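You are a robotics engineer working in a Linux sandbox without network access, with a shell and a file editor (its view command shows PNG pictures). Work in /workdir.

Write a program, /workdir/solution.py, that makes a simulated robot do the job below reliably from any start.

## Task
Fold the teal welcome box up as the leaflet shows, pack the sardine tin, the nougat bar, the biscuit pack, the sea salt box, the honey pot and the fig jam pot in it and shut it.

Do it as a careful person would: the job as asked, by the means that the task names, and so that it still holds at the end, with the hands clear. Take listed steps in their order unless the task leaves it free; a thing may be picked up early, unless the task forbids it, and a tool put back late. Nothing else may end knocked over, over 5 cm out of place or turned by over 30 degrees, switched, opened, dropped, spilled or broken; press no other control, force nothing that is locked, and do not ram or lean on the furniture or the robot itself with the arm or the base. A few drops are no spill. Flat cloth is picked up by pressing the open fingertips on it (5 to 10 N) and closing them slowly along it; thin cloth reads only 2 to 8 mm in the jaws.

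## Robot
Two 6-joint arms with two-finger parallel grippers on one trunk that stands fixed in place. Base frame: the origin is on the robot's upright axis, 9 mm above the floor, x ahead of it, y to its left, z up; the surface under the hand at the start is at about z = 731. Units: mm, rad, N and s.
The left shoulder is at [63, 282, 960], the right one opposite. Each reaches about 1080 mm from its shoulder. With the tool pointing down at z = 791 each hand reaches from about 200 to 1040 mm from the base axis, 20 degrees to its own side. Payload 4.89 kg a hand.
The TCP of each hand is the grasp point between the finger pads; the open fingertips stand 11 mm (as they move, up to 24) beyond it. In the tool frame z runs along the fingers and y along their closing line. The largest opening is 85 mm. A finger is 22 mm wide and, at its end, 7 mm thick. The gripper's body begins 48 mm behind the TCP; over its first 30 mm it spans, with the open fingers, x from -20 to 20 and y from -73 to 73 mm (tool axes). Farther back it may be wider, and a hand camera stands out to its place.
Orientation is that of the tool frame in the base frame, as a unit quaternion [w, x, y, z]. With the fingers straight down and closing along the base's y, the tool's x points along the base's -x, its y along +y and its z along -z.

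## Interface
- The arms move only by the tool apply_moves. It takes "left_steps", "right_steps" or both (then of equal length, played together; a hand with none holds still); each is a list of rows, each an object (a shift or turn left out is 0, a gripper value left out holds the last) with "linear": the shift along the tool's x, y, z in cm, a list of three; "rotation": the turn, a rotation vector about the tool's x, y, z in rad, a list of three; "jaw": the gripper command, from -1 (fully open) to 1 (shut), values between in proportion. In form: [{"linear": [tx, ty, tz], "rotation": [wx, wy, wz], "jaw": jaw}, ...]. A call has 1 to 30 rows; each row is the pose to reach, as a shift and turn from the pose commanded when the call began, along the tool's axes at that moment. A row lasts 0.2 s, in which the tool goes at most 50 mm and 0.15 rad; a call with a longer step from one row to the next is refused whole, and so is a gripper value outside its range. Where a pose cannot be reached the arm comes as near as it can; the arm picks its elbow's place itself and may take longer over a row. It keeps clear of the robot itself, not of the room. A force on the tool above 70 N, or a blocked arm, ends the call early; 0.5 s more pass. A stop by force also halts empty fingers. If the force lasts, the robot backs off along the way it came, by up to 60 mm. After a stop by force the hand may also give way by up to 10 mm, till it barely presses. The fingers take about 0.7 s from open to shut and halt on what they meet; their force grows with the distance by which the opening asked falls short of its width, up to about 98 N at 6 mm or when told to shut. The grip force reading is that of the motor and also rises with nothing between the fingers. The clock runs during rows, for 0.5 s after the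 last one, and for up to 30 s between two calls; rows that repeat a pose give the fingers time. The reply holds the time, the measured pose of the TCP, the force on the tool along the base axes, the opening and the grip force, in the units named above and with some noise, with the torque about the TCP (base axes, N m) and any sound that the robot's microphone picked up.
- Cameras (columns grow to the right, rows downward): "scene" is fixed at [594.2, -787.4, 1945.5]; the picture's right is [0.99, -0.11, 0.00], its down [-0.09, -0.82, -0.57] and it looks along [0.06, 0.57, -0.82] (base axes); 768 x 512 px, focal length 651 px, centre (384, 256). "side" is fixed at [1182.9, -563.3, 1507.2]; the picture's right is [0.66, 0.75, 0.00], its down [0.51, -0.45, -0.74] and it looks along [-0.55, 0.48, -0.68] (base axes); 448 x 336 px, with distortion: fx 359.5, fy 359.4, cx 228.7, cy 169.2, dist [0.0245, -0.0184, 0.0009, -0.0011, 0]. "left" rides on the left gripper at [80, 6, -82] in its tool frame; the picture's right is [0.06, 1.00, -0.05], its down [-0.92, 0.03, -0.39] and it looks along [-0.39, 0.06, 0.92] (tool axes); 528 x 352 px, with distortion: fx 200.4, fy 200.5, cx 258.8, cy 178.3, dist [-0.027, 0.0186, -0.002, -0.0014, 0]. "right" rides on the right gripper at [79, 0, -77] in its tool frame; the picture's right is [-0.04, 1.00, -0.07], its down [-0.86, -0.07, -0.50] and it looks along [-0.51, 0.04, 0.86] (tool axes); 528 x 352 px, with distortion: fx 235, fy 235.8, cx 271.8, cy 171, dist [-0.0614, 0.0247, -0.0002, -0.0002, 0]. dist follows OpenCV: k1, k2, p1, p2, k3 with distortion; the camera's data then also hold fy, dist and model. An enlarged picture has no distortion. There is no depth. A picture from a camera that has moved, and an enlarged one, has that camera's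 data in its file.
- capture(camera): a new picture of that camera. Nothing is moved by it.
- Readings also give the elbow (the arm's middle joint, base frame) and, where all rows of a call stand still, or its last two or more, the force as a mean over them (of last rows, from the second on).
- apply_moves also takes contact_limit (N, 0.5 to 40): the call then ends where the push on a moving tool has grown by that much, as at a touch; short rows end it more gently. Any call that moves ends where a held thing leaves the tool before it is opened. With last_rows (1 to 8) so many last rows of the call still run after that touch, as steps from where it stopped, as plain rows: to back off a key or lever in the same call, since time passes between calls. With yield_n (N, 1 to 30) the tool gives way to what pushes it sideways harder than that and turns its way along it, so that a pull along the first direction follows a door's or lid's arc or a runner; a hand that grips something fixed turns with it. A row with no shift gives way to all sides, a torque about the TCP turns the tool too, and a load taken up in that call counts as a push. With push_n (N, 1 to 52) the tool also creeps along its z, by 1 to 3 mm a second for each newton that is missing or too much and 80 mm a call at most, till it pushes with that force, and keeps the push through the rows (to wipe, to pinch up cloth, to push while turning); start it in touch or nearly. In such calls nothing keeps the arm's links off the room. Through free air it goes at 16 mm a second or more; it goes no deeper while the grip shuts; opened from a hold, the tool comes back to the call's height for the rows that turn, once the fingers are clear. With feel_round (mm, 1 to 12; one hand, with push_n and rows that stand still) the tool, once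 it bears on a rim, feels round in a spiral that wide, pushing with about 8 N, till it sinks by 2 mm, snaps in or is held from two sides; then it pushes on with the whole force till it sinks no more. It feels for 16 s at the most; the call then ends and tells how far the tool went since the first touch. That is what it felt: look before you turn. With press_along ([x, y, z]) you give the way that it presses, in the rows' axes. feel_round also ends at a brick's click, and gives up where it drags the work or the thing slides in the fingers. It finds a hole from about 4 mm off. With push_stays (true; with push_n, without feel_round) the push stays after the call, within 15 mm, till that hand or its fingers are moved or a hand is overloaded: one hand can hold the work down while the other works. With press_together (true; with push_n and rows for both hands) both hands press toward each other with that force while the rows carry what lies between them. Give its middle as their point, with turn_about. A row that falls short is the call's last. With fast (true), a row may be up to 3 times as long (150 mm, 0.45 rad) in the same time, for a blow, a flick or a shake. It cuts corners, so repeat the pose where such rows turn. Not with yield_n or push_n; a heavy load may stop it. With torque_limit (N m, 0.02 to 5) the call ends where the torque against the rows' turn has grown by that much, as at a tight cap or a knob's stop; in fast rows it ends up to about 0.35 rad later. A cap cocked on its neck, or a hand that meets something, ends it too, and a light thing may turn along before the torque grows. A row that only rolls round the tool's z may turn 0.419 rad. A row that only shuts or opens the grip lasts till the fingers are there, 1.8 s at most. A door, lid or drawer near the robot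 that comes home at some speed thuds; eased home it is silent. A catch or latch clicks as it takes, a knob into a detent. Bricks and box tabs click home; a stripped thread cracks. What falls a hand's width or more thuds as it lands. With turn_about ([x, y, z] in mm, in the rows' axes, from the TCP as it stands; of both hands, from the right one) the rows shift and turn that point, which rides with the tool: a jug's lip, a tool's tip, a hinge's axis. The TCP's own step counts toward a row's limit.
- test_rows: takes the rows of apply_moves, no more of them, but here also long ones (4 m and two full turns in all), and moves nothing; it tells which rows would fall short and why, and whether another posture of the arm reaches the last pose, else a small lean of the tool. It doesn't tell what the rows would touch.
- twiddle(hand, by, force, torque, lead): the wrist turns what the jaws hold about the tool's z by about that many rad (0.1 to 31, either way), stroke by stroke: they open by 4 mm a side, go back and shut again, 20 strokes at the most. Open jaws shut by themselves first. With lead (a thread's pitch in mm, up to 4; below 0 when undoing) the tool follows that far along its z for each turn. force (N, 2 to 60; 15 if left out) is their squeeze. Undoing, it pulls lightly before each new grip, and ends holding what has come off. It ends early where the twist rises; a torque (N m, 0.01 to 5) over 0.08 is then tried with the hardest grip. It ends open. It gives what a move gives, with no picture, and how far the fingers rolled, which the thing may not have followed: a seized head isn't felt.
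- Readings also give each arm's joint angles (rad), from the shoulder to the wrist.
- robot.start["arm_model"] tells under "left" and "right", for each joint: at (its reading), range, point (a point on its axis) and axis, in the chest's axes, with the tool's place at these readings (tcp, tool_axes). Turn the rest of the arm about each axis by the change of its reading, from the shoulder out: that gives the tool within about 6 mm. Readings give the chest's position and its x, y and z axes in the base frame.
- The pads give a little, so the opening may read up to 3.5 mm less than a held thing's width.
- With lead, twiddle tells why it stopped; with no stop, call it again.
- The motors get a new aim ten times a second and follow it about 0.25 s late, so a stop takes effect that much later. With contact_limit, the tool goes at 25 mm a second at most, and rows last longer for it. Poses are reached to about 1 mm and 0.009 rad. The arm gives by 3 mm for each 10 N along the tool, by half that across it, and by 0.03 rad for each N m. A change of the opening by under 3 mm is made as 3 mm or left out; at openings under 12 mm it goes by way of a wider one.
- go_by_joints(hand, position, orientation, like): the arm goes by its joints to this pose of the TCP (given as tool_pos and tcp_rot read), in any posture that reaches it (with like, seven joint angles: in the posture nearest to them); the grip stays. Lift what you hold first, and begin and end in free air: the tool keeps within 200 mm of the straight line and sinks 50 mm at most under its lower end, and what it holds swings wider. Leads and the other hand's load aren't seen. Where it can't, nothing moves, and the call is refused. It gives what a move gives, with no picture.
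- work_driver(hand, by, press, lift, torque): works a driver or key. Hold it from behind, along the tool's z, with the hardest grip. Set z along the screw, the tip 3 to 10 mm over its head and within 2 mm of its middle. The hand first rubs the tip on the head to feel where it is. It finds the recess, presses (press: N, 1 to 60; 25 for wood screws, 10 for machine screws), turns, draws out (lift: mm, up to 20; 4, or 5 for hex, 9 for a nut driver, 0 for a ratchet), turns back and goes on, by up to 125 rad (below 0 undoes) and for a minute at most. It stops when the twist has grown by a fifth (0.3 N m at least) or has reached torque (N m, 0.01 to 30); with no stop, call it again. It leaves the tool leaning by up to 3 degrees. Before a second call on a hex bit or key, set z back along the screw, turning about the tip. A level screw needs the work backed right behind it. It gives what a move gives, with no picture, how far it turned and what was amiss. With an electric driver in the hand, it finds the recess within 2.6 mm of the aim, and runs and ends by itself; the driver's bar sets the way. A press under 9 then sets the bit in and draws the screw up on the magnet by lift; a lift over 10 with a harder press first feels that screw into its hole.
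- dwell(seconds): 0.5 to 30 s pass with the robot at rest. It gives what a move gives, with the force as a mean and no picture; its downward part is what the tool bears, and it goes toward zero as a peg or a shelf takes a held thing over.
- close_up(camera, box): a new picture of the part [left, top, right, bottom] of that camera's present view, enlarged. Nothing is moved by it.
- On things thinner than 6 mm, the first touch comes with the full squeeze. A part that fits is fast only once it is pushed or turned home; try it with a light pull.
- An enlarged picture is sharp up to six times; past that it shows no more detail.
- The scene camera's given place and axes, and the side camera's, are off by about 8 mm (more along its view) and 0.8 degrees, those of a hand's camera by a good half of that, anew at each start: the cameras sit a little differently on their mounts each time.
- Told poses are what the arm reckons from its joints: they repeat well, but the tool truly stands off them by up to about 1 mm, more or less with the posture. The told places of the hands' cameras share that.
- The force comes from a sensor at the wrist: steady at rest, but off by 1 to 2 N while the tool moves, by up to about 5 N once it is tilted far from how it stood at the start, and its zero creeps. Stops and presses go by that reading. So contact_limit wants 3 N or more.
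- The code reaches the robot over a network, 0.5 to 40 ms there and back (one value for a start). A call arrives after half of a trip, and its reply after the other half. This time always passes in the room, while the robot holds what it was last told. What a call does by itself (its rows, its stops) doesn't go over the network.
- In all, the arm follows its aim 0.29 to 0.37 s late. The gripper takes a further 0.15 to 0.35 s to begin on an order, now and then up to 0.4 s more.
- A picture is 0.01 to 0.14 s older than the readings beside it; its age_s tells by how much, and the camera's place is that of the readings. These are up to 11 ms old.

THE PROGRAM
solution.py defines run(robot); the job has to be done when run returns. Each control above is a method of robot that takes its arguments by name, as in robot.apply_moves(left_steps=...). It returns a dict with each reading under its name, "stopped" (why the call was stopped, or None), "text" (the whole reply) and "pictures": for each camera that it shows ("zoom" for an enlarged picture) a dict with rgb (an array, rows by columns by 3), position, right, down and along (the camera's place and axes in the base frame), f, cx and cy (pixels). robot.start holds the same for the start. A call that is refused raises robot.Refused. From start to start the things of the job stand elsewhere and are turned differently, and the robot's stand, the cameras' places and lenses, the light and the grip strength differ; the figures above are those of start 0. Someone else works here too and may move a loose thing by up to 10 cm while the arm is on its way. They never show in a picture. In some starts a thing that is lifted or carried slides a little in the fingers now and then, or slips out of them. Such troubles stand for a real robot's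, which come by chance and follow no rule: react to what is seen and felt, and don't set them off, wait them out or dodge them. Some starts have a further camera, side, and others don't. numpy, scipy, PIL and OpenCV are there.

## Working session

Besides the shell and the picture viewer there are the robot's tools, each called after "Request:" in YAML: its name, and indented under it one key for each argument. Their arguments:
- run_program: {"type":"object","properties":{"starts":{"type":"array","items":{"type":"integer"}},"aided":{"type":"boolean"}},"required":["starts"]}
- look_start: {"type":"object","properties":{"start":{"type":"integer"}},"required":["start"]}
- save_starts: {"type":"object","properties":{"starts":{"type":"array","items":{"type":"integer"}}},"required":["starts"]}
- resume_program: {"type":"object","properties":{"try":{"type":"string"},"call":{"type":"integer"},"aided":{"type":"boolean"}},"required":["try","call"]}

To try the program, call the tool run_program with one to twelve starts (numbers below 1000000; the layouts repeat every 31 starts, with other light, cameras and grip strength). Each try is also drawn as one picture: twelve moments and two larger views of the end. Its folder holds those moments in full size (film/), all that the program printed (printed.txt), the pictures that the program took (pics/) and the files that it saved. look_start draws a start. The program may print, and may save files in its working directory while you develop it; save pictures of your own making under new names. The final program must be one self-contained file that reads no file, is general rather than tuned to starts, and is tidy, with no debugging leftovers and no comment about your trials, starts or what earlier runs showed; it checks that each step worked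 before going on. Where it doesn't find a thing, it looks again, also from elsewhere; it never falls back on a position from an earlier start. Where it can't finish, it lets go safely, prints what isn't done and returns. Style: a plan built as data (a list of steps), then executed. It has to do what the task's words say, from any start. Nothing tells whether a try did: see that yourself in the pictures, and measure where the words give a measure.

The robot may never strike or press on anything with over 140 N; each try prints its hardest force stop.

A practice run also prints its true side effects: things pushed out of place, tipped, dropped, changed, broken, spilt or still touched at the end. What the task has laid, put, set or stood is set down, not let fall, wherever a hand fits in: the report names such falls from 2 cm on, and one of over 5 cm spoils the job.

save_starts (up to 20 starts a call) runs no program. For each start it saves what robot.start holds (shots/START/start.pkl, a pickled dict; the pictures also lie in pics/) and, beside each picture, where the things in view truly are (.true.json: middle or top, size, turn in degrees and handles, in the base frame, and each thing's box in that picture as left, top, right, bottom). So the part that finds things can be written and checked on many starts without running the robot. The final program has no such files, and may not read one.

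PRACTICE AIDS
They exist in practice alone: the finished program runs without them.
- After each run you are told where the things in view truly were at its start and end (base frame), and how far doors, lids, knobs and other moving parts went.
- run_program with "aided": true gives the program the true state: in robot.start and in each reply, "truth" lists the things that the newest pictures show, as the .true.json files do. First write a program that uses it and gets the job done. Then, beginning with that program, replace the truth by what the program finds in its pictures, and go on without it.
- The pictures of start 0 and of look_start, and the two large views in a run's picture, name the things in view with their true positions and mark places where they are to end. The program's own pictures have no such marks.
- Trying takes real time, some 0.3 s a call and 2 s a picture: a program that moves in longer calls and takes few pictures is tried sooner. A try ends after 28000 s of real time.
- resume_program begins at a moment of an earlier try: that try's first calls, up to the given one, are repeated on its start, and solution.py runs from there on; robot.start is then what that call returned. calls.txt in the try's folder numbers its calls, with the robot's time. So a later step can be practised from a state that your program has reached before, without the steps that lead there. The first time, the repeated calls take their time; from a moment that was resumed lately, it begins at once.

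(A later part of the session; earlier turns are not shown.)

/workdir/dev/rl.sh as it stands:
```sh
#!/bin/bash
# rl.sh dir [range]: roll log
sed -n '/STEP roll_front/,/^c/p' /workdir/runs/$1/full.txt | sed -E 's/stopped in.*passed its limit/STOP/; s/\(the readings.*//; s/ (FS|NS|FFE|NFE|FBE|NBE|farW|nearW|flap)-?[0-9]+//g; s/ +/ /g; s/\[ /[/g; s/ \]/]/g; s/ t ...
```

Request:
run_program:
  starts: [58,59,61,62,63,64,65,70,71,72,75,81]
  aided: true

```text
start 58: the program ran to its end; ended at 1313 s after 784 calls; force stops 0; side effects: none; picture: runs/071_start58/film.png
truly, at the start (base frame, mm): teal welcome box middle [730.0, -182.0, 733.0], turned 159.0 degrees; sardine tin middle [784.0, 74.0, 742.0], turned -95.0 degrees; teal welcome box inside top [729.0, -184.0, 734.0], turned 159.0 degrees; nougat bar middle [793.0, -607.0, 743.0], turned 136.0 degrees; biscuit pack middle [690.0, -691.0, 745.0], turned -25.0 degrees; sea salt box middle [879.0, 216.0, 747.0], turned -107.0 degrees; honey pot middle [755.0, 157.0, 749.0], turned 110.0 degrees; fig jam pot middle [598.0, -553.0, 749.0], turned 56.0 degrees; teal welcome box right front ear middle [657.0, -34.0, 733.0], turned to -0.0 degrees (shut 90.0, open 0.0); teal welcome box right lid wing middle [548.0, -349.0, 733.0], turned to 0.0 degrees (shut 90.0, open 0.0); teal welcome box lid flap middle [616.0, -480.0, 733.0], turned to 0.0 degrees (shut 90.0, open 0.0); teal welcome box inner wall middle [790.0, -27.0, 733.0], turned to -0.0 degrees (shut 90.0, open 0.0); teal welcome box wall top middle [780.0, -52.0, 733.0], turned to -0.0 degrees (shut 90.0, open 0.0); teal welcome box lid middle [652.0, -385.0, 733.0], turned to 0.0 degrees (shut 90.0, open 0.0); teal welcome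 box front wall middle [770.0, -78.0, 733.0], turned to -0.0 degrees (shut 90.0, open 0.0); teal welcome box right side middle [617.0, -139.0, 733.0], turned to 0.0 degrees (shut 90.0, open 0.0)
truly, at the end (base frame, mm): teal welcome box middle [719.0, -129.0, 733.0], turned 159.0 degrees; sardine tin middle [773.0, -113.0, 745.0], turned -21.0 degrees; teal welcome box inside top [719.0, -131.0, 734.0], turned 159.0 degrees; nougat bar middle [719.0, -195.0, 746.0], turned 159.0 degrees; biscuit pack middle [684.0, -80.0, 748.0], turned -21.0 degrees; sea salt box middle [655.0, -146.0, 750.0], turned -111.0 degrees; honey pot middle [766.0, -165.0, 752.0], turned 105.0 degrees; fig jam pot middle [711.0, -145.0, 752.0], turned 112.0 degrees; teal welcome box back wall middle [689.0, -210.0, 757.0], turned to 89.9 degrees (shut 90.0, open 0.0); teal welcome box right back ear middle [625.0, -183.0, 758.0], turned to 89.6 degrees (shut 90.0, open 0.0); teal welcome box left back ear middle [754.0, -232.0, 757.0], turned to 89.6 degrees (shut 90.0, open 0.0); teal welcome box lid middle [718.0, -134.0, 782.0], turned to 90.0 degrees (shut 90.0, open 0.0)
truly, parts that move: teal welcome box right front ear turns from 90 (shut) to 0 (open) degrees: -0 at the start, -65 to 113.6 on the way, 89.6 at the end; teal welcome box right lid wing turns from 90 (shut) to 0 (open) degrees: 0 at the start, 0 to 105.7 on the way, 87.7 at the end; teal welcome box lid flap turns from 90 (shut) to 0 (open) degrees: 0 at the start, -4.8 to 114.5 on the way, 90.2 at the end; teal welcome box inner wall turns from 90 (shut) to 0 (open) degrees: -0 at the start, -0 to 109 on the way, 98.3 at the end; teal welcome box wall top turns from 90 (shut) to 0 (open) degrees: -0 at the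 start, -0 to 97.8 on the way, 80.7 at the end; teal welcome box lid turns from 90 (shut) to 0 (open) degrees: 0 at the start, -1.5 to 90 on the way, 90 at the end; teal welcome box front wall turns from 90 (shut) to 0 (open) degrees: -0 at the start, -0 to 90.6 on the way, 89.5 at the end; teal welcome box right side turns from 90 (shut) to 0 (open) degrees: 0 at the start, 0 to 157.9 on the way, 89.1 at the end
Trying again: it slipped out of the fingers.
Trying again: it slipped out of the fingers.
Trying again: it slipped out of the fingers.
Trying again: it slipped out of the fingers.
The box is folded, packed and shut.

start 59: the program ran to its end; ended at 895 s after 487 calls; force stops 0; side effects: none; picture: runs/071_start59/film.png
truly, at the start (base frame, mm): teal welcome box middle [757.0, 243.0, 739.0], turned 172.0 degrees; sardine tin middle [854.0, -138.0, 748.0], turned -119.0 degrees; teal welcome box inside top [757.0, 241.0, 741.0], turned 172.0 degrees; nougat bar middle [801.0, -236.0, 749.0], turned 1.0 degrees; biscuit pack middle [732.0, 497.0, 753.0], turned -62.0 degrees; sea salt box middle [648.0, 603.0, 754.0], turned -99.0 degrees; honey pot middle [618.0, 404.0, 756.0], turned -155.0 degrees; fig jam pot middle [721.0, -238.0, 756.0], turned -177.0 degrees; teal welcome box lid flap middle [713.0, -73.0, 739.0], turned to 0.0 degrees (shut 90.0, open 0.0); teal welcome box right front ear middle [652.0, 371.0, 739.0], turned to -0.0 degrees (shut 90.0, open 0.0); teal welcome box right lid wing middle [616.0, 40.0, 739.0], turned to 0.0 degrees (shut 90.0, open 0.0); teal welcome box inner wall middle [780.0, 408.0, 739.0], turned to -0.0 degrees (shut 90.0, open 0.0); teal welcome box wall top middle [776.0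, 380.0, 739.0], turned to -0.0 degrees (shut 90.0, open 0.0); teal welcome box lid middle [727.0, 27.0, 739.0], turned to 0.0 degrees (shut 90.0, open 0.0); teal welcome box front wall middle [772.0, 353.0, 739.0], turned to -0.0 degrees (shut 90.0, open 0.0); teal welcome box right side middle [637.0, 259.0, 739.0], turned to -0.0 degrees (shut 90.0, open 0.0)
truly, at the end (base frame, mm): teal welcome box middle [748.0, 169.0, 739.0], turned 168.0 degrees; sardine tin middle [795.0, 193.0, 751.0], turned 168.0 degrees; teal welcome box inside top [747.0, 167.0, 741.0], turned 168.0 degrees; nougat bar middle [758.0, 104.0, 752.0], turned -12.0 degrees; biscuit pack middle [706.0, 213.0, 756.0], turned -12.0 degrees; sea salt box middle [688.0, 145.0, 757.0], turned -103.0 degrees; honey pot middle [797.0, 140.0, 759.0], turned 103.0 degrees; fig jam pot middle [741.0, 151.0, 759.0], turned -145.0 degrees; teal welcome box right front ear middle [699.0, 265.0, 764.0], turned to 89.6 degrees (shut 90.0, open 0.0); teal welcome box wall top middle [765.0, 251.0, 789.0], turned to 80.6 degrees (shut 90.0, open 0.0); teal welcome box right lid wing middle [656.0, 185.0, 769.0], turned to 87.8 degrees (shut 90.0, open 0.0); teal welcome box right side middle [653.0, 189.0, 764.0], turned to 89.6 degrees (shut 90.0, open 0.0); teal welcome box front wall middle [766.0, 254.0, 764.0], turned to 89.5 degrees (shut 90.0, open 0.0); teal welcome box lid flap middle [763.0, 243.0, 767.0], turned to 86.8 degrees (shut 90.0, open 0.0); teal welcome box inner wall middle [764.0, 247.0, 765.0], turned to 98.4 degrees (shut 90.0, open 0.0); teal welcome box lid middle [746.0, 162.0, 788.0], turned to 92.9 degrees (shut 90.0, open 0.0)
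truly, parts that move: teal welcome box lid flap turns from 90 (shut) to 0 (open) degrees: 0 at the start, -3.2 to 115.1 on the way, 86.8 at the end; teal welcome box right front ear turns from 90 (shut) to 0 (open) degrees: -0 at the start, -68.5 to 112.2 on the way, 89.6 at the end; teal welcome box right lid wing turns from 90 (shut) to 0 (open) degrees: 0 at the start, 0 to 100.9 on the way, 87.8 at the end; teal welcome box inner wall turns from 90 (shut) to 0 (open) degrees: -0 at the start, -0 to 109.3 on the way, 98.4 at the end; teal welcome box wall top turns from 90 (shut) to 0 (open) degrees: -0 at the start, -0 to 98.6 on the way, 80.6 at the end; teal welcome box lid turns from 90 (shut) to 0 (open) degrees: 0 at the start, 0 to 92.9 on the way, 92.9 at the end; teal welcome box front wall turns from 90 (shut) to 0 (open) degrees: -0 at the start, -0 to 90.7 on the way, 89.5 at the end; teal welcome box right side turns from 90 (shut) to 0 (open) degrees: -0 at the start, -0 to 158.7 on the way, 89.6 at the end
The box is folded, packed and shut.

start 61: the program ran to its end; ended at 908 s after 501 calls; force stops 0; side effects: none; picture: runs/071_start61/film.png
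truly, at the start (base frame, mm): teal welcome box middle [778.0, -50.0, 739.0], turned 175.0 degrees; sardine tin middle [800.0, 429.0, 749.0], turned 159.0 degrees; teal welcome box inside top [778.0, -51.0, 741.0], turned 175.0 degrees; nougat bar middle [771.0, -523.0, 748.0], turned 104.0 degrees; biscuit pack middle [751.0, 279.0, 752.0], turned 141.0 degrees; sea salt box middle [935.0, -401.0, 754.0], turned 16.0 degrees; honey pot middle [1006.0, -387.0, 755.0], turned -9.0 degrees; fig jam pot middle [690.0, 336.0, 755.0], turned -156.0 degrees; teal welcome box lid flap middle [752.0, -367.0, 739.0], turned to 0.0 degrees (shut 90.0, open 0.0); teal welcome box right front ear middle [667.0, 72.0, 739.0], turned to -0.0 degrees (shut 90.0, open 0.0); teal welcome box right lid wing middle [650.0, -260.0, 739.0], turned to 0.0 degrees (shut 90.0, open 0.0); teal welcome box lid middle [760.0, -266.0, 739.0], turned to 0.0 degrees (shut 90.0, open 0.0); teal welcome box inner wall middle [792.0, 116.0, 739.0], turned to -0.0 degrees (shut 90.0, open 0.0); teal welcome box wall top middle [790.0, 89.0, 739.0], turned to -0.0 degrees (shut 90.0, open 0.0); teal welcome box front wall middle [788.0, 61.0, 739.0], turned to -0.0 degrees (shut 90.0, open 0.0); teal welcome box left lid wing middle [871.0, -279.0, 739.0], turned to 0.0 degrees (shut 90.0, open 0.0)
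truly, at the end (base frame, mm): teal welcome box middle [772.0, -28.0, 739.0], turned 168.0 degrees; sardine tin middle [822.0, -5.0, 752.0], turned 168.0 degrees; teal welcome box inside top [771.0, -29.0, 741.0], turned 168.0 degrees; nougat bar middle [786.0, -83.0, 751.0], turned 172.0 degrees; biscuit pack middle [732.0, 14.0, 755.0], turned 168.0 degrees; sea salt box middle [710.0, -52.0, 757.0], turned -12.0 degrees; honey pot middle [823.0, -50.0, 758.0], turned 54.0 degrees; fig jam pot middle [767.0, -43.0, 758.0], turned 163.0 degrees; teal welcome box lid flap middle [730.0, -223.0, 929.0], turned to 56.9 degrees (shut 90.0, open 0.0); teal welcome box right lid wing middle [646.0, -156.0, 853.0], turned to 77.9 degrees (shut 90.0, open 0.0); teal welcome box lid middle [737.0, -190.0, 841.0], turned to 17.9 degrees (shut 90.0, open 0.0); teal welcome box left lid wing middle [831.0, -195.0, 854.0], turned to 87.1 degrees (shut 90.0, open 0.0)
truly, parts that move: teal welcome box lid flap turns from 90 (shut) to 0 (open) degrees: 0 at the start, -1.6 to 115.5 on the way, 56.9 at the end; teal welcome box right front ear turns from 90 (shut) to 0 (open) degrees: -0 at the start, -71.8 to 112.6 on the way, 89.8 at the end; teal welcome box right lid wing turns from 90 (shut) to 0 (open) degrees: 0 at the start, 0 to 83.3 on the way, 77.9 at the end; teal welcome box lid turns from 90 (shut) to 0 (open) degrees: 0 at the start, -0.2 to 40.1 on the way, 17.9 at the end; teal welcome box inner wall turns from 90 (shut) to 0 (open) degrees: -0 at the start, -0 to 109.1 on the way, 98 at the end; teal welcome box wall top turns from 90 (shut) to 0 (open) degrees: -0 at the start, -0 to 98.4 on the way, 81.1 at the end; teal welcome box front wall turns from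 90 (shut) to 0 (open) degrees: -0 at the start, -0 to 90.7 on the way, 89.5 at the end; teal welcome box left lid wing turns from 90 (shut) to 0 (open) degrees: 0 at the start, 0 to 108.1 on the way, 87.1 at the end
Trying again: the card has caught on something.
Trying again: the card has caught on something.
Stopped: the card has caught on something. Not done: shut the lid; leave the box clear of the table's edge.

start 62: the program ran to its end; ended at 80 s after 31 calls; force stops 0; side effects: none; picture: runs/071_start62/film.png
truly, at the start (base frame, mm): teal welcome box middle [733.0, 115.0, 733.0], turned -147.0 degrees; sardine tin middle [669.0, 377.0, 743.0], turned -80.0 degrees; teal welcome box inside top [734.0, 114.0, 734.0], turned -147.0 degrees; nougat bar middle [782.0, -407.0, 742.0], turned 5.0 degrees; biscuit pack middle [745.0, -329.0, 745.0], turned 122.0 degrees; sea salt box middle [598.0, 366.0, 748.0], turned -25.0 degrees; honey pot middle [649.0, 534.0, 749.0], turned 168.0 degrees; fig jam pot middle [857.0, -305.0, 749.0], turned -38.0 degrees; teal welcome box right back ear middle [693.0, -44.0, 733.0], turned to 0.0 degrees (shut 90.0, open 0.0); teal welcome box inner wall middle [642.0, 254.0, 733.0], turned to -0.0 degrees (shut 90.0, open 0.0); teal welcome box wall top middle [657.0, 231.0, 733.0], turned to -0.0 degrees (shut 90.0, open 0.0); teal welcome box right lid wing middle [762.0, -130.0, 733.0], turned to 0.0 degrees (shut 90.0, open 0.0); teal welcome box right side middle [632.0, 49.0, 733.0], turned to 0.0 degrees (shut 90.0, open 0.0); teal welcome box front wall middle [672.0, 208.0, 733.0], turned to -0.0 degrees (shut 90.0, open 0.0); teal welcome box right front ear middle [570.0,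 143.0, 733.0], turned to -0.0 degrees (shut 90.0, open 0.0); teal welcome box left front ear middle [772.0, 276.0, 733.0], turned to -0.0 degrees (shut 90.0, open 0.0)
truly, at the end (base frame, mm): teal welcome box middle [733.0, 115.0, 733.0], turned -147.0 degrees; sardine tin middle [669.0, 377.0, 743.0], turned -80.0 degrees; teal welcome box inside top [734.0, 114.0, 734.0], turned -147.0 degrees; nougat bar middle [782.0, -407.0, 742.0], turned 5.0 degrees; biscuit pack middle [745.0, -329.0, 745.0], turned 122.0 degrees; sea salt box middle [598.0, 366.0, 748.0], turned -25.0 degrees; honey pot middle [649.0, 534.0, 749.0], turned 168.0 degrees; fig jam pot middle [857.0, -305.0, 749.0], turned -38.0 degrees; teal welcome box inner wall middle [642.0, 254.0, 733.0], turned to 0.0 degrees (shut 90.0, open 0.0); teal welcome box wall top middle [657.0, 231.0, 733.0], turned to -0.0 degrees (shut 90.0, open 0.0); teal welcome box front wall middle [672.0, 208.0, 733.0], turned to -0.0 degrees (shut 90.0, open 0.0); teal welcome box left front ear middle [772.0, 276.0, 733.0], turned to -0.0 degrees (shut 90.0, open 0.0); tennis ball middle [872.0, 479.0, 768.0], turned -95.0 degrees
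truly, parts that move: teal welcome box right back ear turns from 90 (shut) to 0 (open) degrees: 0 at the start, 0 to 0 on the way, 0 at the end; teal welcome box inner wall turns from 90 (shut) to 0 (open) degrees: -0 at the start, -0 to -0 on the way, 0 at the end; teal welcome box wall top turns from 90 (shut) to 0 (open) degrees: -0 at the start, -0 to -0 on the way, -0 at the end; teal welcome box right lid wing turns from 90 (shut) to 0 (open) degrees: 0 at the start, 0 to 0 on the way, 0 at the end; teal welcome box right side turns from 90 (shut) to 0 (open) degrees: 0 at the start, 0 to 0 on the way, 0 at the end; teal welcome box front wall turns from 90 (shut) to 0 (open) degrees: -0 at the start, -0 to -0 on the way, -0 at the end; teal welcome box right front ear turns from 90 (shut) to 0 (open) degrees: -0 at the start, -0 to -0 on the way, -0 at the end; teal welcome box left front ear turns from 90 (shut) to 0 (open) degrees: -0 at the start, -0 to -0 on the way, -0 at the end
Trying again: there is no way to move the sardine tin.
Trying again: there is no way to move the sardine tin.
Stopped: there is no way to move the sardine tin. Not done: make room to work; fold the near side up; draw the box within reach; fold the far side up; turn the far front ear in; turn the near front ear in; raise the front wall; roll the inner wall over the ears; turn the far back ear in; turn the near back ear in; raise the back wall; take the lid up; fold the far wing in; fold the near wing in; fold the flap; pack the sardine tin; pack the nougat bar; pack the biscuit pack; pack the sea salt box; pack the honey pot; pack the fig jam pot; shut the lid; leave the box clear of the table's edge.

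start 63: the program ran to its end; ended at 1001 s after 556 calls; force stops 0; side effects: none; picture: runs/071_start63/film.png
truly, at the start (base frame, mm): teal welcome box middle [829.0, -92.0, 733.0], turned 148.0 degrees; sardine tin middle [986.0, 96.0, 743.0], turned 2.0 degrees; teal welcome box inside top [828.0, -93.0, 735.0], turned 148.0 degrees; nougat bar middle [752.0, -493.0, 744.0], turned -93.0 degrees; biscuit pack middle [956.0, -416.0, 748.0], turned -106.0 degrees; sea salt box middle [796.0, 147.0, 748.0], turned -81.0 degrees; honey pot middle [650.0, -486.0, 751.0], turned 134.0 degrees; fig jam pot middle [793.0, 305.0, 751.0], turned -52.0 degrees; teal welcome box lid flap middle [658.0, -361.0, 733.0], turned to 0.0 degrees (shut 90.0, open 0.0); teal welcome box right front ear middle [787.0, 68.0, 733.0], turned to -0.0 degrees (shut 90.0, open 0.0); teal welcome box right side middle [726.0, -27.0, 733.0], turned to 0.0 degrees (shut 90.0, open 0.0); teal welcome box right lid wing middle [617.0, -219.0, 733.0], turned to 0.0 degrees (shut 90.0, open 0.0); teal welcome box lid middle [713.0, -275.0, 733.0], turned to 0.0 degrees (shut 90.0, open 0.0); teal welcome box right back ear middle [667.0, -121.0, 733.0], turned to 0.0 degrees (shut 90.0, open 0.0); teal welcome box left lid wing middle [805.0, -338.0, 733.0], turned to 0.0 degrees (shut 90.0, open 0.0); teal welcome box front wall middle [888.0, 2.0, 733.0], turned to -0.0 degrees (shut 90.0, open 0.0)
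truly, at the end (base frame, mm): teal welcome box middle [759.0, -70.0, 733.0], turned 167.0 degrees; sardine tin middle [808.0, -50.0, 746.0], turned -14.0 degrees; teal welcome box inside top [758.0, -71.0, 735.0], turned 167.0 degrees; nougat bar middle [769.0, -136.0, 747.0], turned -13.0 degrees; biscuit pack middle [718.0, -28.0, 751.0], turned 167.0 degrees; sea salt box middle [696.0, -94.0, 751.0], turned -103.0 degrees; honey pot middle [808.0, -101.0, 754.0], turned -147.0 degrees; fig jam pot middle [750.0, -88.0, 754.0], turned -2.0 degrees; teal welcome box right back ear middle [672.0, -135.0, 758.0], turned to 89.6 degrees (shut 90.0, open 0.0); teal welcome box back wall middle [739.0, -154.0, 758.0], turned to 90.0 degrees (shut 90.0, open 0.0)
truly, parts that move: teal welcome box lid flap turns from 90 (shut) to 0 (open) degrees: 0 at the start, -0.8 to 117.2 on the way, 90.1 at the end; teal welcome box right front ear turns from 90 (shut) to 0 (open) degrees: -0 at the start, -55.1 to 112.8 on the way, 89.6 at the end; teal welcome box right side turns from 90 (shut) to 0 (open) degrees: 0 at the start, 0 to 154.7 on the way, 89.2 at the end; teal welcome box right lid wing turns from 90 (shut) to 0 (open) degrees: 0 at the start, 0 to 87.7 on the way, 87.7 at the end; teal welcome box lid turns from 90 (shut) to 0 (open) degrees: 0 at the start, -2.1 to 90.1 on the way, 90.1 at the end; teal welcome box right back ear turns from 90 (shut) to 0 (open) degrees: 0 at the start, -55.1 to 115 on the way, 89.6 at the end; teal welcome box left lid wing turns from 90 (shut) to 0 (open) degrees: 0 at the start, 0 to 106.6 on the way, 87.7 at the end; teal welcome box front wall turns from 90 (shut) to 0 (open) degrees: -0 at the start, -0 to 90.8 on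 the way, 89.5 at the end
The box is folded, packed and shut.

start 64: the program ran to its end; ended at 983 s after 531 calls; force stops 0; side effects: none; picture: runs/071_start64/film.png
truly, at the start (base frame, mm): teal welcome box middle [808.0, -146.0, 735.0], turned 156.0 degrees; sardine tin middle [874.0, -613.0, 744.0], turned 110.0 degrees; teal welcome box inside top [807.0, -148.0, 736.0], turned 156.0 degrees; nougat bar middle [921.0, 161.0, 744.0], turned -59.0 degrees; biscuit pack middle [729.0, -582.0, 748.0], turned -106.0 degrees; sea salt box middle [767.0, 254.0, 749.0], turned -18.0 degrees; honey pot middle [733.0, 169.0, 753.0], turned 155.0 degrees; fig jam pot middle [641.0, -576.0, 753.0], turned 116.0 degrees; teal welcome box lid flap middle [676.0, -436.0, 735.0], turned to 0.0 degrees (shut 90.0, open 0.0); teal welcome box right lid wing middle [616.0, -301.0, 735.0], turned to 0.0 degrees (shut 90.0, open 0.0); teal welcome box lid middle [718.0, -344.0, 735.0], turned to 0.0 degrees (shut 90.0, open 0.0); teal welcome box left lid wing middle [818.0, -393.0, 735.0], turned to 0.0 degrees (shut 90.0, open 0.0); teal welcome box right front ear middle [744.0, 6.0, 735.0], turned to -0.0 degrees (shut 90.0, open 0.0); teal welcome box right side middle [698.0, -96.0, 735.0], turned to 0.0 degrees (shut 90.0, open 0.0); teal welcome box right back ear middle [652.0, -197.0, 735.0], turned to 0.0 degrees (shut 90.0, open 0.0); teal welcome box back wall middle [762.0, -247.0, 735.0], turned to -0.0 degrees (shut 90.0, open 0.0)
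truly, at the end (base frame, mm): teal welcome box middle [778.0, -50.0, 735.0], turned 163.0 degrees; sardine tin middle [828.0, -33.0, 747.0], turned 163.0 degrees; teal welcome box inside top [778.0, -52.0, 736.0], turned 163.0 degrees; nougat bar middle [783.0, -117.0, 747.0], turned -17.0 degrees; biscuit pack middle [741.0, -2.0, 751.0], turned 163.0 degrees; sea salt box middle [715.0, -69.0, 752.0], turned -18.0 degrees; honey pot middle [824.0, -86.0, 756.0], turned 88.0 degrees
truly, parts that move: teal welcome box lid flap turns from 90 (shut) to 0 (open) degrees: 0 at the start, -1.1 to 114.3 on the way, 87 at the end; teal welcome box right lid wing turns from 90 (shut) to 0 (open) degrees: 0 at the start, 0 to 106.2 on the way, 87.8 at the end; teal welcome box lid turns from 90 (shut) to 0 (open) degrees: 0 at the start, -1.9 to 92.7 on the way, 92.7 at the end; teal welcome box left lid wing turns from 90 (shut) to 0 (open) degrees: 0 at the start, 0 to 106.5 on the way, 87.8 at the end; teal welcome box right front ear turns from 90 (shut) to 0 (open) degrees: -0 at the start, -65 to 113 on the way, 89.6 at the end; teal welcome box right side turns from 90 (shut) to 0 (open) degrees: 0 at the start, 0 to 157.3 on the way, 89.4 at the end; teal welcome box right back ear turns from 90 (shut) to 0 (open) degrees: 0 at the start, -65 to 116.1 on the way, 83.6 at the end; teal welcome box back wall turns from 90 (shut) to 0 (open) degrees: -0 at the start, -0.5 to 90.5 on the way, 87.4 at the end
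The box is folded, packed and shut.

start 65: the program ran to its end; ended at 354 s after 182 calls; force stops 0; side effects: none; picture: runs/071_start65/film.png
truly, at the start (base frame, mm): teal welcome box middle [773.0, 15.0, 735.0], turned 176.0 degrees; sardine tin middle [731.0, 343.0, 744.0], turned -148.0 degrees; teal welcome box inside top [773.0, 14.0, 736.0], turned 176.0 degrees; nougat bar middle [684.0, -384.0, 744.0], turned 159.0 degrees; biscuit pack middle [628.0, -458.0, 748.0], turned -87.0 degrees; sea salt box middle [874.0, -385.0, 750.0], turned 2.0 degrees; honey pot middle [627.0, 311.0, 752.0], turned 121.0 degrees; fig jam pot middle [748.0, 432.0, 752.0], turned 50.0 degrees; teal welcome box right front ear middle [661.0, 137.0, 735.0], turned to -0.0 degrees (shut 90.0, open 0.0); teal welcome box inner wall middle [786.0, 181.0, 735.0], turned to -0.0 degrees (shut 90.0, open 0.0); teal welcome box wall top middle [784.0, 154.0, 735.0], turned to -0.0 degrees (shut 90.0, open 0.0); teal welcome box front wall middle [782.0, 126.0, 735.0], turned to -0.0 degrees (shut 90.0, open 0.0); teal welcome box right side middle [652.0, 25.0, 735.0], turned to 0.0 degrees (shut 90.0, open 0.0); teal welcome box lid flap middle [749.0, -303.0, 735.0], turned to 0.0 degrees (shut 90.0, open 0.0); teal welcome box right lid wing middle [646.0, -196.0, 735.0], turned to 0.0 degrees (shut 90.0, open 0.0); teal welcome box left front ear middle [903.0, 118.0, 735.0], turned to -0.0 degrees (shut 90.0, open 0.0)
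truly, at the end (base frame, mm): teal welcome box middle [736.0, 46.0, 735.0], turned 175.0 degrees; sardine tin middle [731.0, 343.0, 744.0], turned -148.0 degrees; teal welcome box inside top [735.0, 44.0, 736.0], turned 175.0 degrees; nougat bar middle [684.0, -384.0, 744.0], turned 159.0 degrees; biscuit pack middle [628.0, -458.0, 748.0], turned -87.0 degrees; sea salt box middle [874.0, -385.0, 750.0], turned 2.0 degrees; honey pot middle [627.0, 311.0, 752.0], turned 121.0 degrees; fig jam pot middle [748.0, 432.0, 752.0], turned 50.0 degrees; teal welcome box lid flap middle [709.0, -272.0, 735.0], turned to 0.0 degrees (shut 90.0, open 0.0); teal welcome box inner wall middle [744.0, 147.0, 792.0], turned to 37.0 degrees (shut 90.0, open 0.0); teal welcome box wall top middle [746.0, 166.0, 773.0], turned to 56.2 degrees (shut 90.0, open 0.0); teal welcome box right lid wing middle [607.0, -165.0, 735.0], turned to 0.0 degrees (shut 90.0, open 0.0); teal welcome box right front ear middle [675.0, 137.0, 761.0], turned to 84.4 degrees (shut 90.0, open 0.0)
truly, parts that move: teal welcome box right front ear turns from 90 (shut) to 0 (open) degrees: -0 at the start, -66 to 113.1 on the way, 84.4 at the end; teal welcome box inner wall turns from 90 (shut) to 0 (open) degrees: -0 at the start, -0 to 67.6 on the way, 37 at the end; teal welcome box wall top turns from 90 (shut) to 0 (open) degrees: -0 at the start, -0 to 96.8 on the way, 56.2 at the end; teal welcome box front wall turns from 90 (shut) to 0 (open) degrees: -0 at the start, -0 to 90.7 on the way, 45.1 at the end; teal welcome box right side turns from 90 (shut) to 0 (open) degrees: 0 at the start, 0 to 158.1 on the way, 87.6 at the end; teal welcome box lid flap turns from 90 (shut) to 0 (open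) degrees: 0 at the start, 0 to 0 on the way, 0 at the end; teal welcome box right lid wing turns from 90 (shut) to 0 (open) degrees: 0 at the start, 0 to 0 on the way, 0 at the end; teal welcome box left front ear turns from 90 (shut) to 0 (open) degrees: -0 at the start, -56 to 114 on the way, 85 at the end
Trying again: the inner wall has jammed.
Trying again: the inner wall has jammed.
Stopped: the inner wall has jammed. Not done: roll the inner wall over the ears; turn the far back ear in; turn the near back ear in; raise the back wall; take the lid up; fold the far wing in; fold the near wing in; fold the flap; pack the sardine tin; pack the nougat bar; pack the biscuit pack; pack the sea salt box; pack the honey pot; pack the fig jam pot; shut the lid; leave the box clear of the table's edge.

start 70: the program ran to its end; ended at 865 s after 477 calls; force stops 0; side effects: none; picture: runs/071_start70/film.png
truly, at the start (base frame, mm): teal welcome box middle [766.0, 94.0, 743.0], turned 165.0 degrees; sardine tin middle [1032.0, 308.0, 753.0], turned -3.0 degrees; teal welcome box inside top [766.0, 92.0, 744.0], turned 165.0 degrees; nougat bar middle [881.0, -466.0, 752.0], turned 13.0 degrees; biscuit pack middle [845.0, 335.0, 757.0], turned 149.0 degrees; sea salt box middle [922.0, -155.0, 758.0], turned 169.0 degrees; honey pot middle [795.0, 427.0, 759.0], turned -42.0 degrees; fig jam pot middle [652.0, -294.0, 759.0], turned -98.0 degrees; teal welcome box lid flap middle [686.0, -214.0, 743.0], turned to 0.0 degrees (shut 90.0, open 0.0); teal welcome box lid middle [711.0, -116.0, 743.0], turned to -0.0 degrees (shut 90.0, open 0.0); teal welcome box left lid wing middle [818.0, -147.0, 743.0], turned to 0.0 degrees (shut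 90.0, open 0.0); teal welcome box right lid wing middle [603.0, -91.0, 743.0], turned to 0.0 degrees (shut 90.0, open 0.0); teal welcome box right front ear middle [678.0, 233.0, 743.0], turned to -0.0 degrees (shut 90.0, open 0.0); teal welcome box back wall middle [738.0, -14.0, 743.0], turned to -0.0 degrees (shut 90.0, open 0.0); teal welcome box left back ear middle [855.0, -44.0, 743.0], turned to 0.0 degrees (shut 90.0, open 0.0); teal welcome box right back ear middle [621.0, 17.0, 743.0], turned to 0.0 degrees (shut 90.0, open 0.0)
truly, at the end (base frame, mm): teal welcome box middle [754.0, 78.0, 743.0], turned -179.0 degrees; sardine tin middle [795.0, 110.0, 756.0], turned 0.0 degrees; teal welcome box inside top [754.0, 77.0, 744.0], turned -179.0 degrees; nougat bar middle [778.0, 15.0, 755.0], turned 1.0 degrees; biscuit pack middle [702.0, 111.0, 760.0], turned -180.0 degrees; sea salt box middle [699.0, 39.0, 761.0], turned 3.0 degrees; honey pot middle [809.0, 59.0, 762.0], turned -131.0 degrees; fig jam pot middle [752.0, 57.0, 762.0], turned -51.0 degrees; teal welcome box wall top middle [753.0, 162.0, 792.0], turned to 80.7 degrees (shut 90.0, open 0.0); teal welcome box right front ear middle [685.0, 161.0, 768.0], turned to 89.6 degrees (shut 90.0, open 0.0); teal welcome box front wall middle [753.0, 165.0, 767.0], turned to 89.5 degrees (shut 90.0, open 0.0)
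truly, parts that move: teal welcome box lid flap turns from 90 (shut) to 0 (open) degrees: 0 at the start, -1.7 to 116.5 on the way, 87.1 at the end; teal welcome box lid turns from 90 (shut) to 0 (open) degrees: -0 at the start, -0 to 92.5 on the way, 92.5 at the end; teal welcome box left lid wing turns from 90 (shut) to 0 (open) degrees: 0 at the start, 0 to 105.3 on the way, 87.8 at the end; teal welcome box right lid wing turns from 90 (shut) to 0 (open) degrees: 0 at the start, 0 to 100.5 on the way, 87.7 at the end; teal welcome box right front ear turns from 90 (shut) to 0 (open) degrees: -0 at the start, -73.1 to 112.5 on the way, 89.6 at the end; teal welcome box back wall turns from 90 (shut) to 0 (open) degrees: -0 at the start, -0 to 90.5 on the way, 87.4 at the end; teal welcome box left back ear turns from 90 (shut) to 0 (open) degrees: 0 at the start, -47.9 to 116.5 on the way, 85.5 at the end; teal welcome box right back ear turns from 90 (shut) to 0 (open) degrees: 0 at the start, -73 to 115.6 on the way, 88.5 at the end
The box is folded, packed and shut.

start 71: the program ran to its end; ended at 923 s after 503 calls; force stops 0; side effects: none; picture: runs/071_start71/film.png
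truly, at the start (base frame, mm): teal welcome box middle [772.0, 17.0, 740.0], turned 175.0 degrees; sardine tin middle [690.0, 272.0, 749.0], turned 71.0 degrees; teal welcome box inside top [772.0, 15.0, 741.0], turned 175.0 degrees; nougat bar middle [921.0, -416.0, 749.0], turned 34.0 degrees; biscuit pack middle [1007.0, -448.0, 753.0], turned -17.0 degrees; sea salt box middle [799.0, -402.0, 756.0], turned 175.0 degrees; honey pot middle [813.0, 264.0, 758.0], turned 157.0 degrees; fig jam pot middle [655.0, 383.0, 758.0], turned 93.0 degrees; teal welcome box right front ear middle [662.0, 140.0, 740.0], turned to -0.0 degrees (shut 90.0, open 0.0); teal welcome box right side middle [651.0, 28.0, 740.0], turned to 0.0 degrees (shut 90.0, open 0.0); teal welcome box front wall middle [782.0, 128.0, 740.0], turned to -0.0 degrees (shut 90.0, open 0.0); teal welcome box wall top middle [784.0, 155.0, 740.0], turned to -0.0 degrees (shut 90.0, open 0.0); teal welcome box inner wall middle [787.0, 183.0, 740.0], turned to -0.0 degrees (shut 90.0, open 0.0); teal welcome box right back ear middle [641.0, -82.0, 740.0], turned to 0.0 degrees (shut 90.0, open 0.0); teal welcome box back wall middle [762.0, -94.0, 740.0], turned to -0.0 degrees (shut 90.0, open 0.0); teal welcome box left front ear middle [903.0, 118.0, 740.0], turned to -0.0 degrees (shut 90.0, open 0.0)
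truly, at the end (base frame, mm): teal welcome box middle [751.0, 3.0, 740.0], turned 166.0 degrees; sardine tin middle [801.0, 26.0, 752.0], turned -14.0 degrees; teal welcome box inside top [750.0, 1.0, 741.0], turned 166.0 degrees; nougat bar middle [759.0, -63.0, 752.0], turned -14.0 degrees; biscuit pack middle [711.0, 45.0, 756.0], turned -14.0 degrees; sea salt box middle [687.0, -20.0, 759.0], turned 165.0 degrees; honey pot middle [800.0, -26.0, 761.0], turned 68.0 degrees; fig jam pot middle [742.0, -13.0, 761.0], turned 66.0 degrees
truly, parts that move: teal welcome box right front ear turns from 90 (shut) to 0 (open) degrees: -0 at the start, -67.8 to 112.8 on the way, 89.6 at the end; teal welcome box right side turns from 90 (shut) to 0 (open) degrees: 0 at the start, 0 to 158.8 on the way, 89.2 at the end; teal welcome box front wall turns from 90 (shut) to 0 (open) degrees: -0 at the start, -0 to 90.7 on the way, 89.5 at the end; teal welcome box wall top turns from 90 (shut) to 0 (open) degrees: -0 at the start, -0 to 98.6 on the way, 80.7 at the end; teal welcome box inner wall turns from 90 (shut) to 0 (open) degrees: -0 at the start, -0 to 108.1 on the way, 98.3 at the end; teal welcome box right back ear turns from 90 (shut) to 0 (open) degrees: 0 at the start, -67.8 to 116.2 on the way, 84.4 at the end; teal welcome box back wall turns from 90 (shut) to 0 (open) degrees: -0 at the start, -0 to 90.5 on the way, 87.4 at the end; teal welcome box left front ear turns from 90 (shut) to 0 (open) degrees: -0 at the start, -59.4 to 112.4 on the way, 89.6 at the end
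The box is folded, packed and shut.

start 72: the program ran to its end; ended at 937 s after 518 calls; force stops 0; side effects: none; picture: runs/071_start72/film.png
truly, at the start (base frame, mm): teal welcome box middle [760.0, 6.0, 733.0], turned 180.0 degrees; sardine tin middle [836.0, 305.0, 742.0], turned -91.0 degrees; teal welcome box inside top [760.0, 5.0, 735.0], turned 180.0 degrees; nougat bar middle [695.0, 248.0, 743.0], turned 127.0 degrees; biscuit pack middle [903.0, -340.0, 748.0], turned 139.0 degrees; sea salt box middle [716.0, 444.0, 748.0], turned -52.0 degrees; honey pot middle [818.0, -356.0, 750.0], turned 1.0 degrees; fig jam pot middle [713.0, -361.0, 750.0], turned -112.0 degrees; teal welcome box right lid wing middle [647.0, -213.0, 733.0], turned to 0.0 degrees (shut 90.0, open 0.0); teal welcome box lid middle [758.0, -211.0, 733.0], turned to 0.0 degrees (shut 90.0, open 0.0); teal welcome box right front ear middle [639.0, 120.0, 733.0], turned to -0.0 degrees (shut 90.0, open 0.0); teal welcome box right back ear middle [638.0, -103.0, 733.0], turned to 0.0 degrees (shut 90.0, open 0.0); teal welcome box lid flap middle [757.0, -312.0, 733.0], turned to 0.0 degrees (shut 90.0, open 0.0); teal welcome box back wall middle [759.0, -105.0, 733.0], turned to -0.0 degrees (shut 90.0, open 0.0); teal welcome box right side middle [638.0, 7.0, 733.0], turned to 0.0 degrees (shut 90.0, open 0.0); teal welcome box inner wall middle [761.0, 173.0, 733.0], turned to -0.0 degrees (shut 90.0, open 0.0)
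truly, at the end (base frame, mm): teal welcome box middle [740.0, 39.0, 733.0], turned 179.0 degrees; sardine tin middle [784.0, 70.0, 745.0], turned -1.0 degrees; teal welcome box inside top [740.0, 37.0, 735.0], turned 179.0 degrees; nougat bar middle [764.0, -23.0, 746.0], turned 179.0 degrees; biscuit pack middle [690.0, 73.0, 751.0], turned 179.0 degrees; sea salt box middle [685.0, 1.0, 751.0], turned -91.0 degrees; honey pot middle [796.0, 19.0, 753.0], turned 89.0 degrees; fig jam pot middle [736.0, 21.0, 753.0], turned -53.0 degrees; teal welcome box wall top middle [741.0, 122.0, 783.0], turned to 81.7 degrees (shut 90.0, open 0.0)
truly, parts that move: teal welcome box right lid wing turns from 90 (shut) to 0 (open) degrees: 0 at the start, 0 to 101.2 on the way, 87.8 at the end; teal welcome box lid turns from 90 (shut) to 0 (open) degrees: 0 at the start, -0.1 to 92.7 on the way, 92.7 at the end; teal welcome box right front ear turns from 90 (shut) to 0 (open) degrees: -0 at the start, -66.9 to 113.7 on the way, 89.6 at the end; teal welcome box right back ear turns from 90 (shut) to 0 (open) degrees: 0 at the start, -66.9 to 116.8 on the way, 84.8 at the end; teal welcome box lid flap turns from 90 (shut) to 0 (open) degrees: 0 at the start, -1.9 to 115.8 on the way, 87 at the end; teal welcome box back wall turns from 90 (shut) to 0 (open) degrees: -0 at the start, -0.1 to 90.5 on the way, 87.4 at the end; teal welcome box right side turns from 90 (shut) to 0 (open) degrees: 0 at the start, 0 to 158.4 on the way, 89.6 at the end; teal welcome box inner wall turns from 90 (shut) to 0 (open) degrees: -0 at the start, -0 to 108.6 on the way, 97.4 at the end
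The box is folded, packed and shut.

start 75: the program ran to its end; ended at 936 s after 524 calls; force stops 0; side effects: none; picture: runs/071_start75/film.png
truly, at the start (base frame, mm): teal welcome box middle [711.0, 33.0, 740.0], turned -177.0 degrees; sardine tin middle [1054.0, -274.0, 750.0], turned 179.0 degrees; teal welcome box inside top [712.0, 31.0, 741.0], turned -177.0 degrees; nougat bar middle [750.0, 278.0, 749.0], turned 88.0 degrees; biscuit pack middle [780.0, -466.0, 753.0], turned 120.0 degrees; sea salt box middle [948.0, -241.0, 756.0], turned -77.0 degrees; honey pot middle [706.0, 401.0, 758.0], turned 107.0 degrees; fig jam pot middle [630.0, 349.0, 758.0], turned -138.0 degrees; teal welcome box inner wall middle [702.0, 199.0, 740.0], turned to -0.0 degrees (shut 90.0, open 0.0); teal welcome box right lid wing middle [613.0, -193.0, 740.0], turned to 0.0 degrees (shut 90.0, open 0.0); teal welcome box wall top middle [704.0, 172.0, 740.0], turned to -0.0 degrees (shut 90.0, open 0.0); teal welcome box front wall middle [705.0, 144.0, 740.0], turned to -0.0 degrees (shut 90.0, open 0.0); teal welcome box right back ear middle [597.0, -84.0, 740.0], turned to 0.0 degrees (shut 90.0, open 0.0); teal welcome box right front ear middle [584.0, 139.0, 740.0], turned to -0.0 degrees (shut 90.0, open 0.0); teal welcome box left front ear middle [826.0, 152.0, 740.0], turned to -0.0 degrees (shut 90.0, open 0.0); teal welcome box lid middle [723.0, -184.0, 740.0], turned to 0.0 degrees (shut 90.0, open 0.0)
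truly, at the end (base frame, mm): teal welcome box middle [713.0, 16.0, 740.0], turned -169.0 degrees; sardine tin middle [748.0, 61.0, 753.0], turned -169.0 degrees; teal welcome box inside top [713.0, 14.0, 741.0], turned -169.0 degrees; nougat bar middle [749.0, -38.0, 752.0], turned -169.0 degrees; biscuit pack middle [659.0, 39.0, 756.0], turned -169.0 degrees; sea salt box middle [667.0, -32.0, 759.0], turned 11.0 degrees; honey pot middle [770.0, 14.0, 761.0], turned 31.0 degrees; fig jam pot middle [712.0, 1.0, 761.0], turned -140.0 degrees
truly, parts that move: teal welcome box inner wall turns from 90 (shut) to 0 (open) degrees: -0 at the start, -0 to 109.7 on the way, 98.3 at the end; teal welcome box right lid wing turns from 90 (shut) to 0 (open) degrees: 0 at the start, 0 to 102.8 on the way, 87.8 at the end; teal welcome box wall top turns from 90 (shut) to 0 (open) degrees: -0 at the start, -0 to 98 on the way, 80.7 at the end; teal welcome box front wall turns from 90 (shut) to 0 (open) degrees: -0 at the start, -0 to 90.7 on the way, 89.5 at the end; teal welcome box right back ear turns from 90 (shut) to 0 (open) degrees: 0 at the start, -63.1 to 117.5 on the way, 88.7 at the end; teal welcome box right front ear turns from 90 (shut) to 0 (open) degrees: -0 at the start, -63.1 to 112.4 on the way, 89.6 at the end; teal welcome box left front ear turns from 90 (shut) to 0 (open) degrees: -0 at the start, -50.7 to 113.2 on the way, 89.6 at the end; teal welcome box lid turns from 90 (shut) to 0 (open) degrees: 0 at the start, -2.4 to 92.4 on the way, 92.4 at the end
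The box is folded, packed and shut.

start 81: the program ran to its end; ended at 911 s after 506 calls; force stops 0; side effects: none; picture: runs/071_start81/film.png
truly, at the start (base frame, mm): teal welcome box middle [816.0, -23.0, 741.0], turned 178.0 degrees; sardine tin middle [754.0, -429.0, 750.0], turned 56.0 degrees; teal welcome box inside top [816.0, -25.0, 743.0], turned 178.0 degrees; nougat bar middle [852.0, 351.0, 751.0], turned -97.0 degrees; biscuit pack middle [971.0, -387.0, 754.0], turned -66.0 degrees; sea salt box middle [784.0, 457.0, 758.0], turned -87.0 degrees; honey pot middle [1078.0, -278.0, 758.0], turned 135.0 degrees; fig jam pot middle [912.0, 477.0, 758.0], turned -153.0 degrees; teal welcome box right front ear middle [699.0, 93.0, 741.0], turned to -0.0 degrees (shut 90.0, open 0.0); teal welcome box right lid wing middle [697.0, -240.0, 741.0], turned to 0.0 degrees (shut 90.0, open 0.0); teal welcome box right back ear middle [691.0, -130.0, 741.0], turned to 0.0 degrees (shut 90.0, open 0.0); teal welcome box inner wall middle [822.0, 143.0, 741.0], turned to -0.0 degrees (shut 90.0, open 0.0); teal welcome box wall top middle [821.0, 116.0, 741.0], turned to -0.0 degrees (shut 90.0, open 0.0); teal welcome box right side middle [695.0, -19.0, 741.0], turned to 0.0 degrees (shut 90.0, open 0.0); teal welcome box front wall middle [820.0, 88.0, 741.0], turned to -0.0 degrees (shut 90.0, open 0.0); teal welcome box lid middle [808.0, -241.0, 741.0], turned to 0.0 degrees (shut 90.0, open 0.0)
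truly, at the end (base frame, mm): teal welcome box middle [835.0, -52.0, 741.0], turned 154.0 degrees; sardine tin middle [888.0, -42.0, 753.0], turned -26.0 degrees; teal welcome box inside top [834.0, -54.0, 743.0], turned 154.0 degrees; nougat bar middle [828.0, -117.0, 754.0], turned 154.0 degrees; biscuit pack middle [804.0, 1.0, 757.0], turned -26.0 degrees; sea salt box middle [768.0, -59.0, 761.0], turned -116.0 degrees; honey pot middle [874.0, -95.0, 761.0], turned 167.0 degrees; fig jam pot middle [823.0, -68.0, 761.0], turned 179.0 degrees
truly, parts that move: teal welcome box right front ear turns from 90 (shut) to 0 (open) degrees: -0 at the start, -51.4 to 112.6 on the way, 89.6 at the end; teal welcome box right lid wing turns from 90 (shut) to 0 (open) degrees: 0 at the start, 0 to 87.7 on the way, 87.7 at the end; teal welcome box right back ear turns from 90 (shut) to 0 (open) degrees: 0 at the start, -51.3 to 117.4 on the way, 89.4 at the end; teal welcome box inner wall turns from 90 (shut) to 0 (open) degrees: -0 at the start, -0 to 108.7 on the way, 98.3 at the end; teal welcome box wall top turns from 90 (shut) to 0 (open) degrees: -0 at the start, -0 to 98.7 on the way, 80.8 at the end; teal welcome box right side turns from 90 (shut) to 0 (open) degrees: 0 at the start, 0 to 153.7 on the way, 89.2 at the end; teal welcome box front wall turns from 90 (shut) to 0 (open) degrees: -0 at the start, -0 to 90.7 on the way, 89.5 at the end; teal welcome box lid turns from 90 (shut) to 0 (open) degrees: 0 at the start, 0 to 92.4 on the way, 92.4 at the end
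The box is folded, packed and shut.
```

```bash
cd /workdir; grep -h '^c.*wing' runs/071_start61/full.txt | cut -c1-140; echo; for d in runs/06[678]_* runs/071_*; do echo -n "${d:14}:$(grep -h '^c.* wing' $d/full.txt | sed -E 's/.*wing ([^|]*)\|.*/\1/; s/(far|near)W//g' | tr -d '\n'| tr -s ' ') "; done; echo; dev/rl.sh 071_start65 2,26
```

```text
c190 t394 far wing farW=77/81 farW=84/87 | BW65 lid24 FS90 FBE88 farW87 NBE88 e1,-5,0
c204 t414 near wing nearW~86/83 | WT81 BW65 lid25 farW87 NS90 NBE88 nearW83 e1,-5,0

0:=88/86 ~88/86  16:=82/81 =86/86 ~84/85  19:=83/85 =88/89 ~88/85  22:=80/83 =84/88 ~90/84  24: 29:=80/81 =86/86 ~88/85  5:=78/82 =84/88 ~90/84  8:=84/86 =89/86  24:=83/85 =88/90 ~88/84  33:=78/82 =83/87 =89/91 ~89/84  34:=84/86 ~90/87  35:=84/85 ~90/86  37: 38:=84/86 ~88/85  39:=86/87 =89/86  40:=83/86 =89/90 ~89/86  42:=88/87 =86/86  43:=80/82 =86/88 ~86/84  44:=88/86 =83/86 ~95/90  45:=86/86 =88/86  35:=84/86 ~90/85  37:=88/87 ~88/86  38:=84/86 ~89/85  46:=86/86 ~89/86  48:=88/86 =88/85  49:=86/87 ~90/86  5:=80/82 =86/88 ~86/85  51:=84/86 ~90/86  52:=78/84 =84/90 ~92/85  54:=89/86 ~86/86  56:=84/85 ~88/85  57:=88/88 ~88/86  58:=80/82 =86/87 ~86/85  59:=83/88 =89/92 ~94/87  61:=77/81 =84/87 ~86/83  62: 63:=82/83 =86/88 ~88/85  64:=80/80 =84/86 ~86/85  65: 70:=84/85 ~88/85  71:=84/86 ~90/85  72:=86/88 =89/86  75:=86/87 ~89/86  81:=78/84 =84/89 ~89/84  
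 c106 l [-184 45] e [0 -0] F [0 -0] w14.0/0 FW42 WT32 IW9
 c107 l [-155 51] e [-0 0] F [-0 -0] w46.7/0 FW44 WT32 IW9
 c108 l [-68 40] e [-0 2] F [-1 5] w49.2/2 FW91 WT67 IW28
 c109 l [-69 35] e [0 3] F [-0 8] w46.7/3 FW91 WT74 IW34
 c110 l [-71 30] e [-0 3] F [-0 8] w41.2/3 FW91 WT76 IW50
 c111 l [-73 26] e [0 2] F [-0 5] w32.9/1 FW91 WT81 IW52
 c112 l [-75 25] e [0 2] F [1 5] w27.6/2 FW88 WT86 IW56
 c113 l [-71 23] e [-0 1] F [-1 3] w36.8/1 FW88 WT85 IW46
 c114 l [-67 17] e [0 0] F [-0 2] w44.4/1 FW90 WT85 IW45
 c115 l [-68 17] e [0 1] F [0 3] w40.5/1 FW90 WT88 IW47
 c116 l [-70 15] e [0 1] F [0 3] w36.8/1 FW89 WT92 IW49
 c117 l [-72 13] e [0 0] F [1 1] w33.1/1 FW88 WT94 IW53
 c118 l [-73 12] e [0 0] F [1 1] w30.4/2 FW88 WT95 IW57
 c120 l [-73 6] e [-0 2] F [0 3] w30.4/2 FW89 WT96 IW58
 c121 l [-74 4] e [0 0] F [0 1] w27.6/4 FW89 WT97 IW61
 c122 l [-75 4] e [1 0] F [5 1] w26.0/10 FW89 WT96 IW64
 c123 l [-75 3] e [3 -0] F [10 1] w25.5/22 FW89 WT94 IW66
 c124 l [-75 3] e [5 -0] F [13 0] w25.3/21 FW89 WT93 IW68
 c125 l [-72 10] e [-0 0] F [-1 0] w55.7/1 FW75 WT56 IW37
 c126 l [-72 99] e [-0 -0] F [0 -0] w55.2/0 FW52 WT56 IW37
 c127 r [49 76] e [-0 -26] F [-1 0] w0.0/17 FW52 WT56 IW37
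 c128 l [-170 149] e [-0 -0] F [0 -0] w26.5/0 FW52 WT56 IW37
 c129 r [58 70] e [0 0] F [-1 1] w0.0/18 FW52 WT56 IW37
 c131 r [50 16] e [-0 -0] F [-0 1] w0.0/17 WT56 IW37
 c132 r [51 4] e [0 4] F [-0 10] w0.0/17 WT56 IW37
```

```bash
cd /workdir; cat dev/show.py; python3 dev/show.py 071_start61,071_start63 "near wing,far wing" 2
```

```text
import sys; sys.path.insert(0,'/workdir/dev')
from off import *
# usage: show.py dir tagprefix[,tagprefix] [cols] [max]
ims=[]
for d in sys.argv[1].split(','):
    L=pickle.load(open(f'/workdir/runs/{d}/log.pkl','rb'))['shots']
    sel=[(i,h) for i,h in enumerate(L) if h['tag'].startswith(tuple(sys.argv[2].split(','))) or str(i) in sys.argv[2].split(',')]
    if len(sys.argv)>4: sel=eval('sel[%s]'%sys.argv[4])
    for i,h in sel:
        im=cv2.imdecode(h['pic']['rgb'],1)
        if h['camera']=='scene':
            p=dict(h['pic']); p['rgb']=im; v=View('scene',p,[],h['errors']['scene']); c=v.project(Frame(*h['frame']).to_base((0,50,50))).astype(int)
            c=np.clip(c,(132,88),(768-132,512-88)); im=cv2.resize(im[c[1]-88:c[1]+88,c[0]-132:c[0]+132],(528,352),interpolation=cv2.INTER_CUBIC)
        im=cv2.resize(im,(444,296),interpolation=cv2.INTER_AREA); cv2.putText(im,'%d %s'%(i,h['tag']),(3,14),0,.5,(255,255,0)); ims.append(im)
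        print(i,h['camera'],h['tag'],' '.join('%s%.0f'%(''.join(w[0] for w in n.split()[3:]).upper(),h['T'][n]['now']) for n in h['fresh'] if 'now' in h['T'][n]), 'BOX' if 'teal welcome box' in h['fresh'] else '')
save(ims,int(sys.argv[3]) if len(sys.argv)>3 else 3)Traceback (most recent call last):
  File "/workdir/dev/show.py", line 16, in <module>
    save(ims,int(sys.argv[3]) if len(sys.argv)>3 else 3)
    ~~~~^^^^^^^^^^^^^^^^^^^^^^^^^^^^^^^^^^^^^^^^^^^^^^^^
  File "/workdir/dev/off.py", line 13, in save
    ims=[np.clip(i,0,255).astype(np.uint8) for i in ims]; h=max(i.shape[0] for i in ims); w=max(i.shape[1] for i in ims)
                                                            ~~~^^^^^^^^^^^^^^^^^^^^^^^^^
ValueError: max() iterable argument is empty
```

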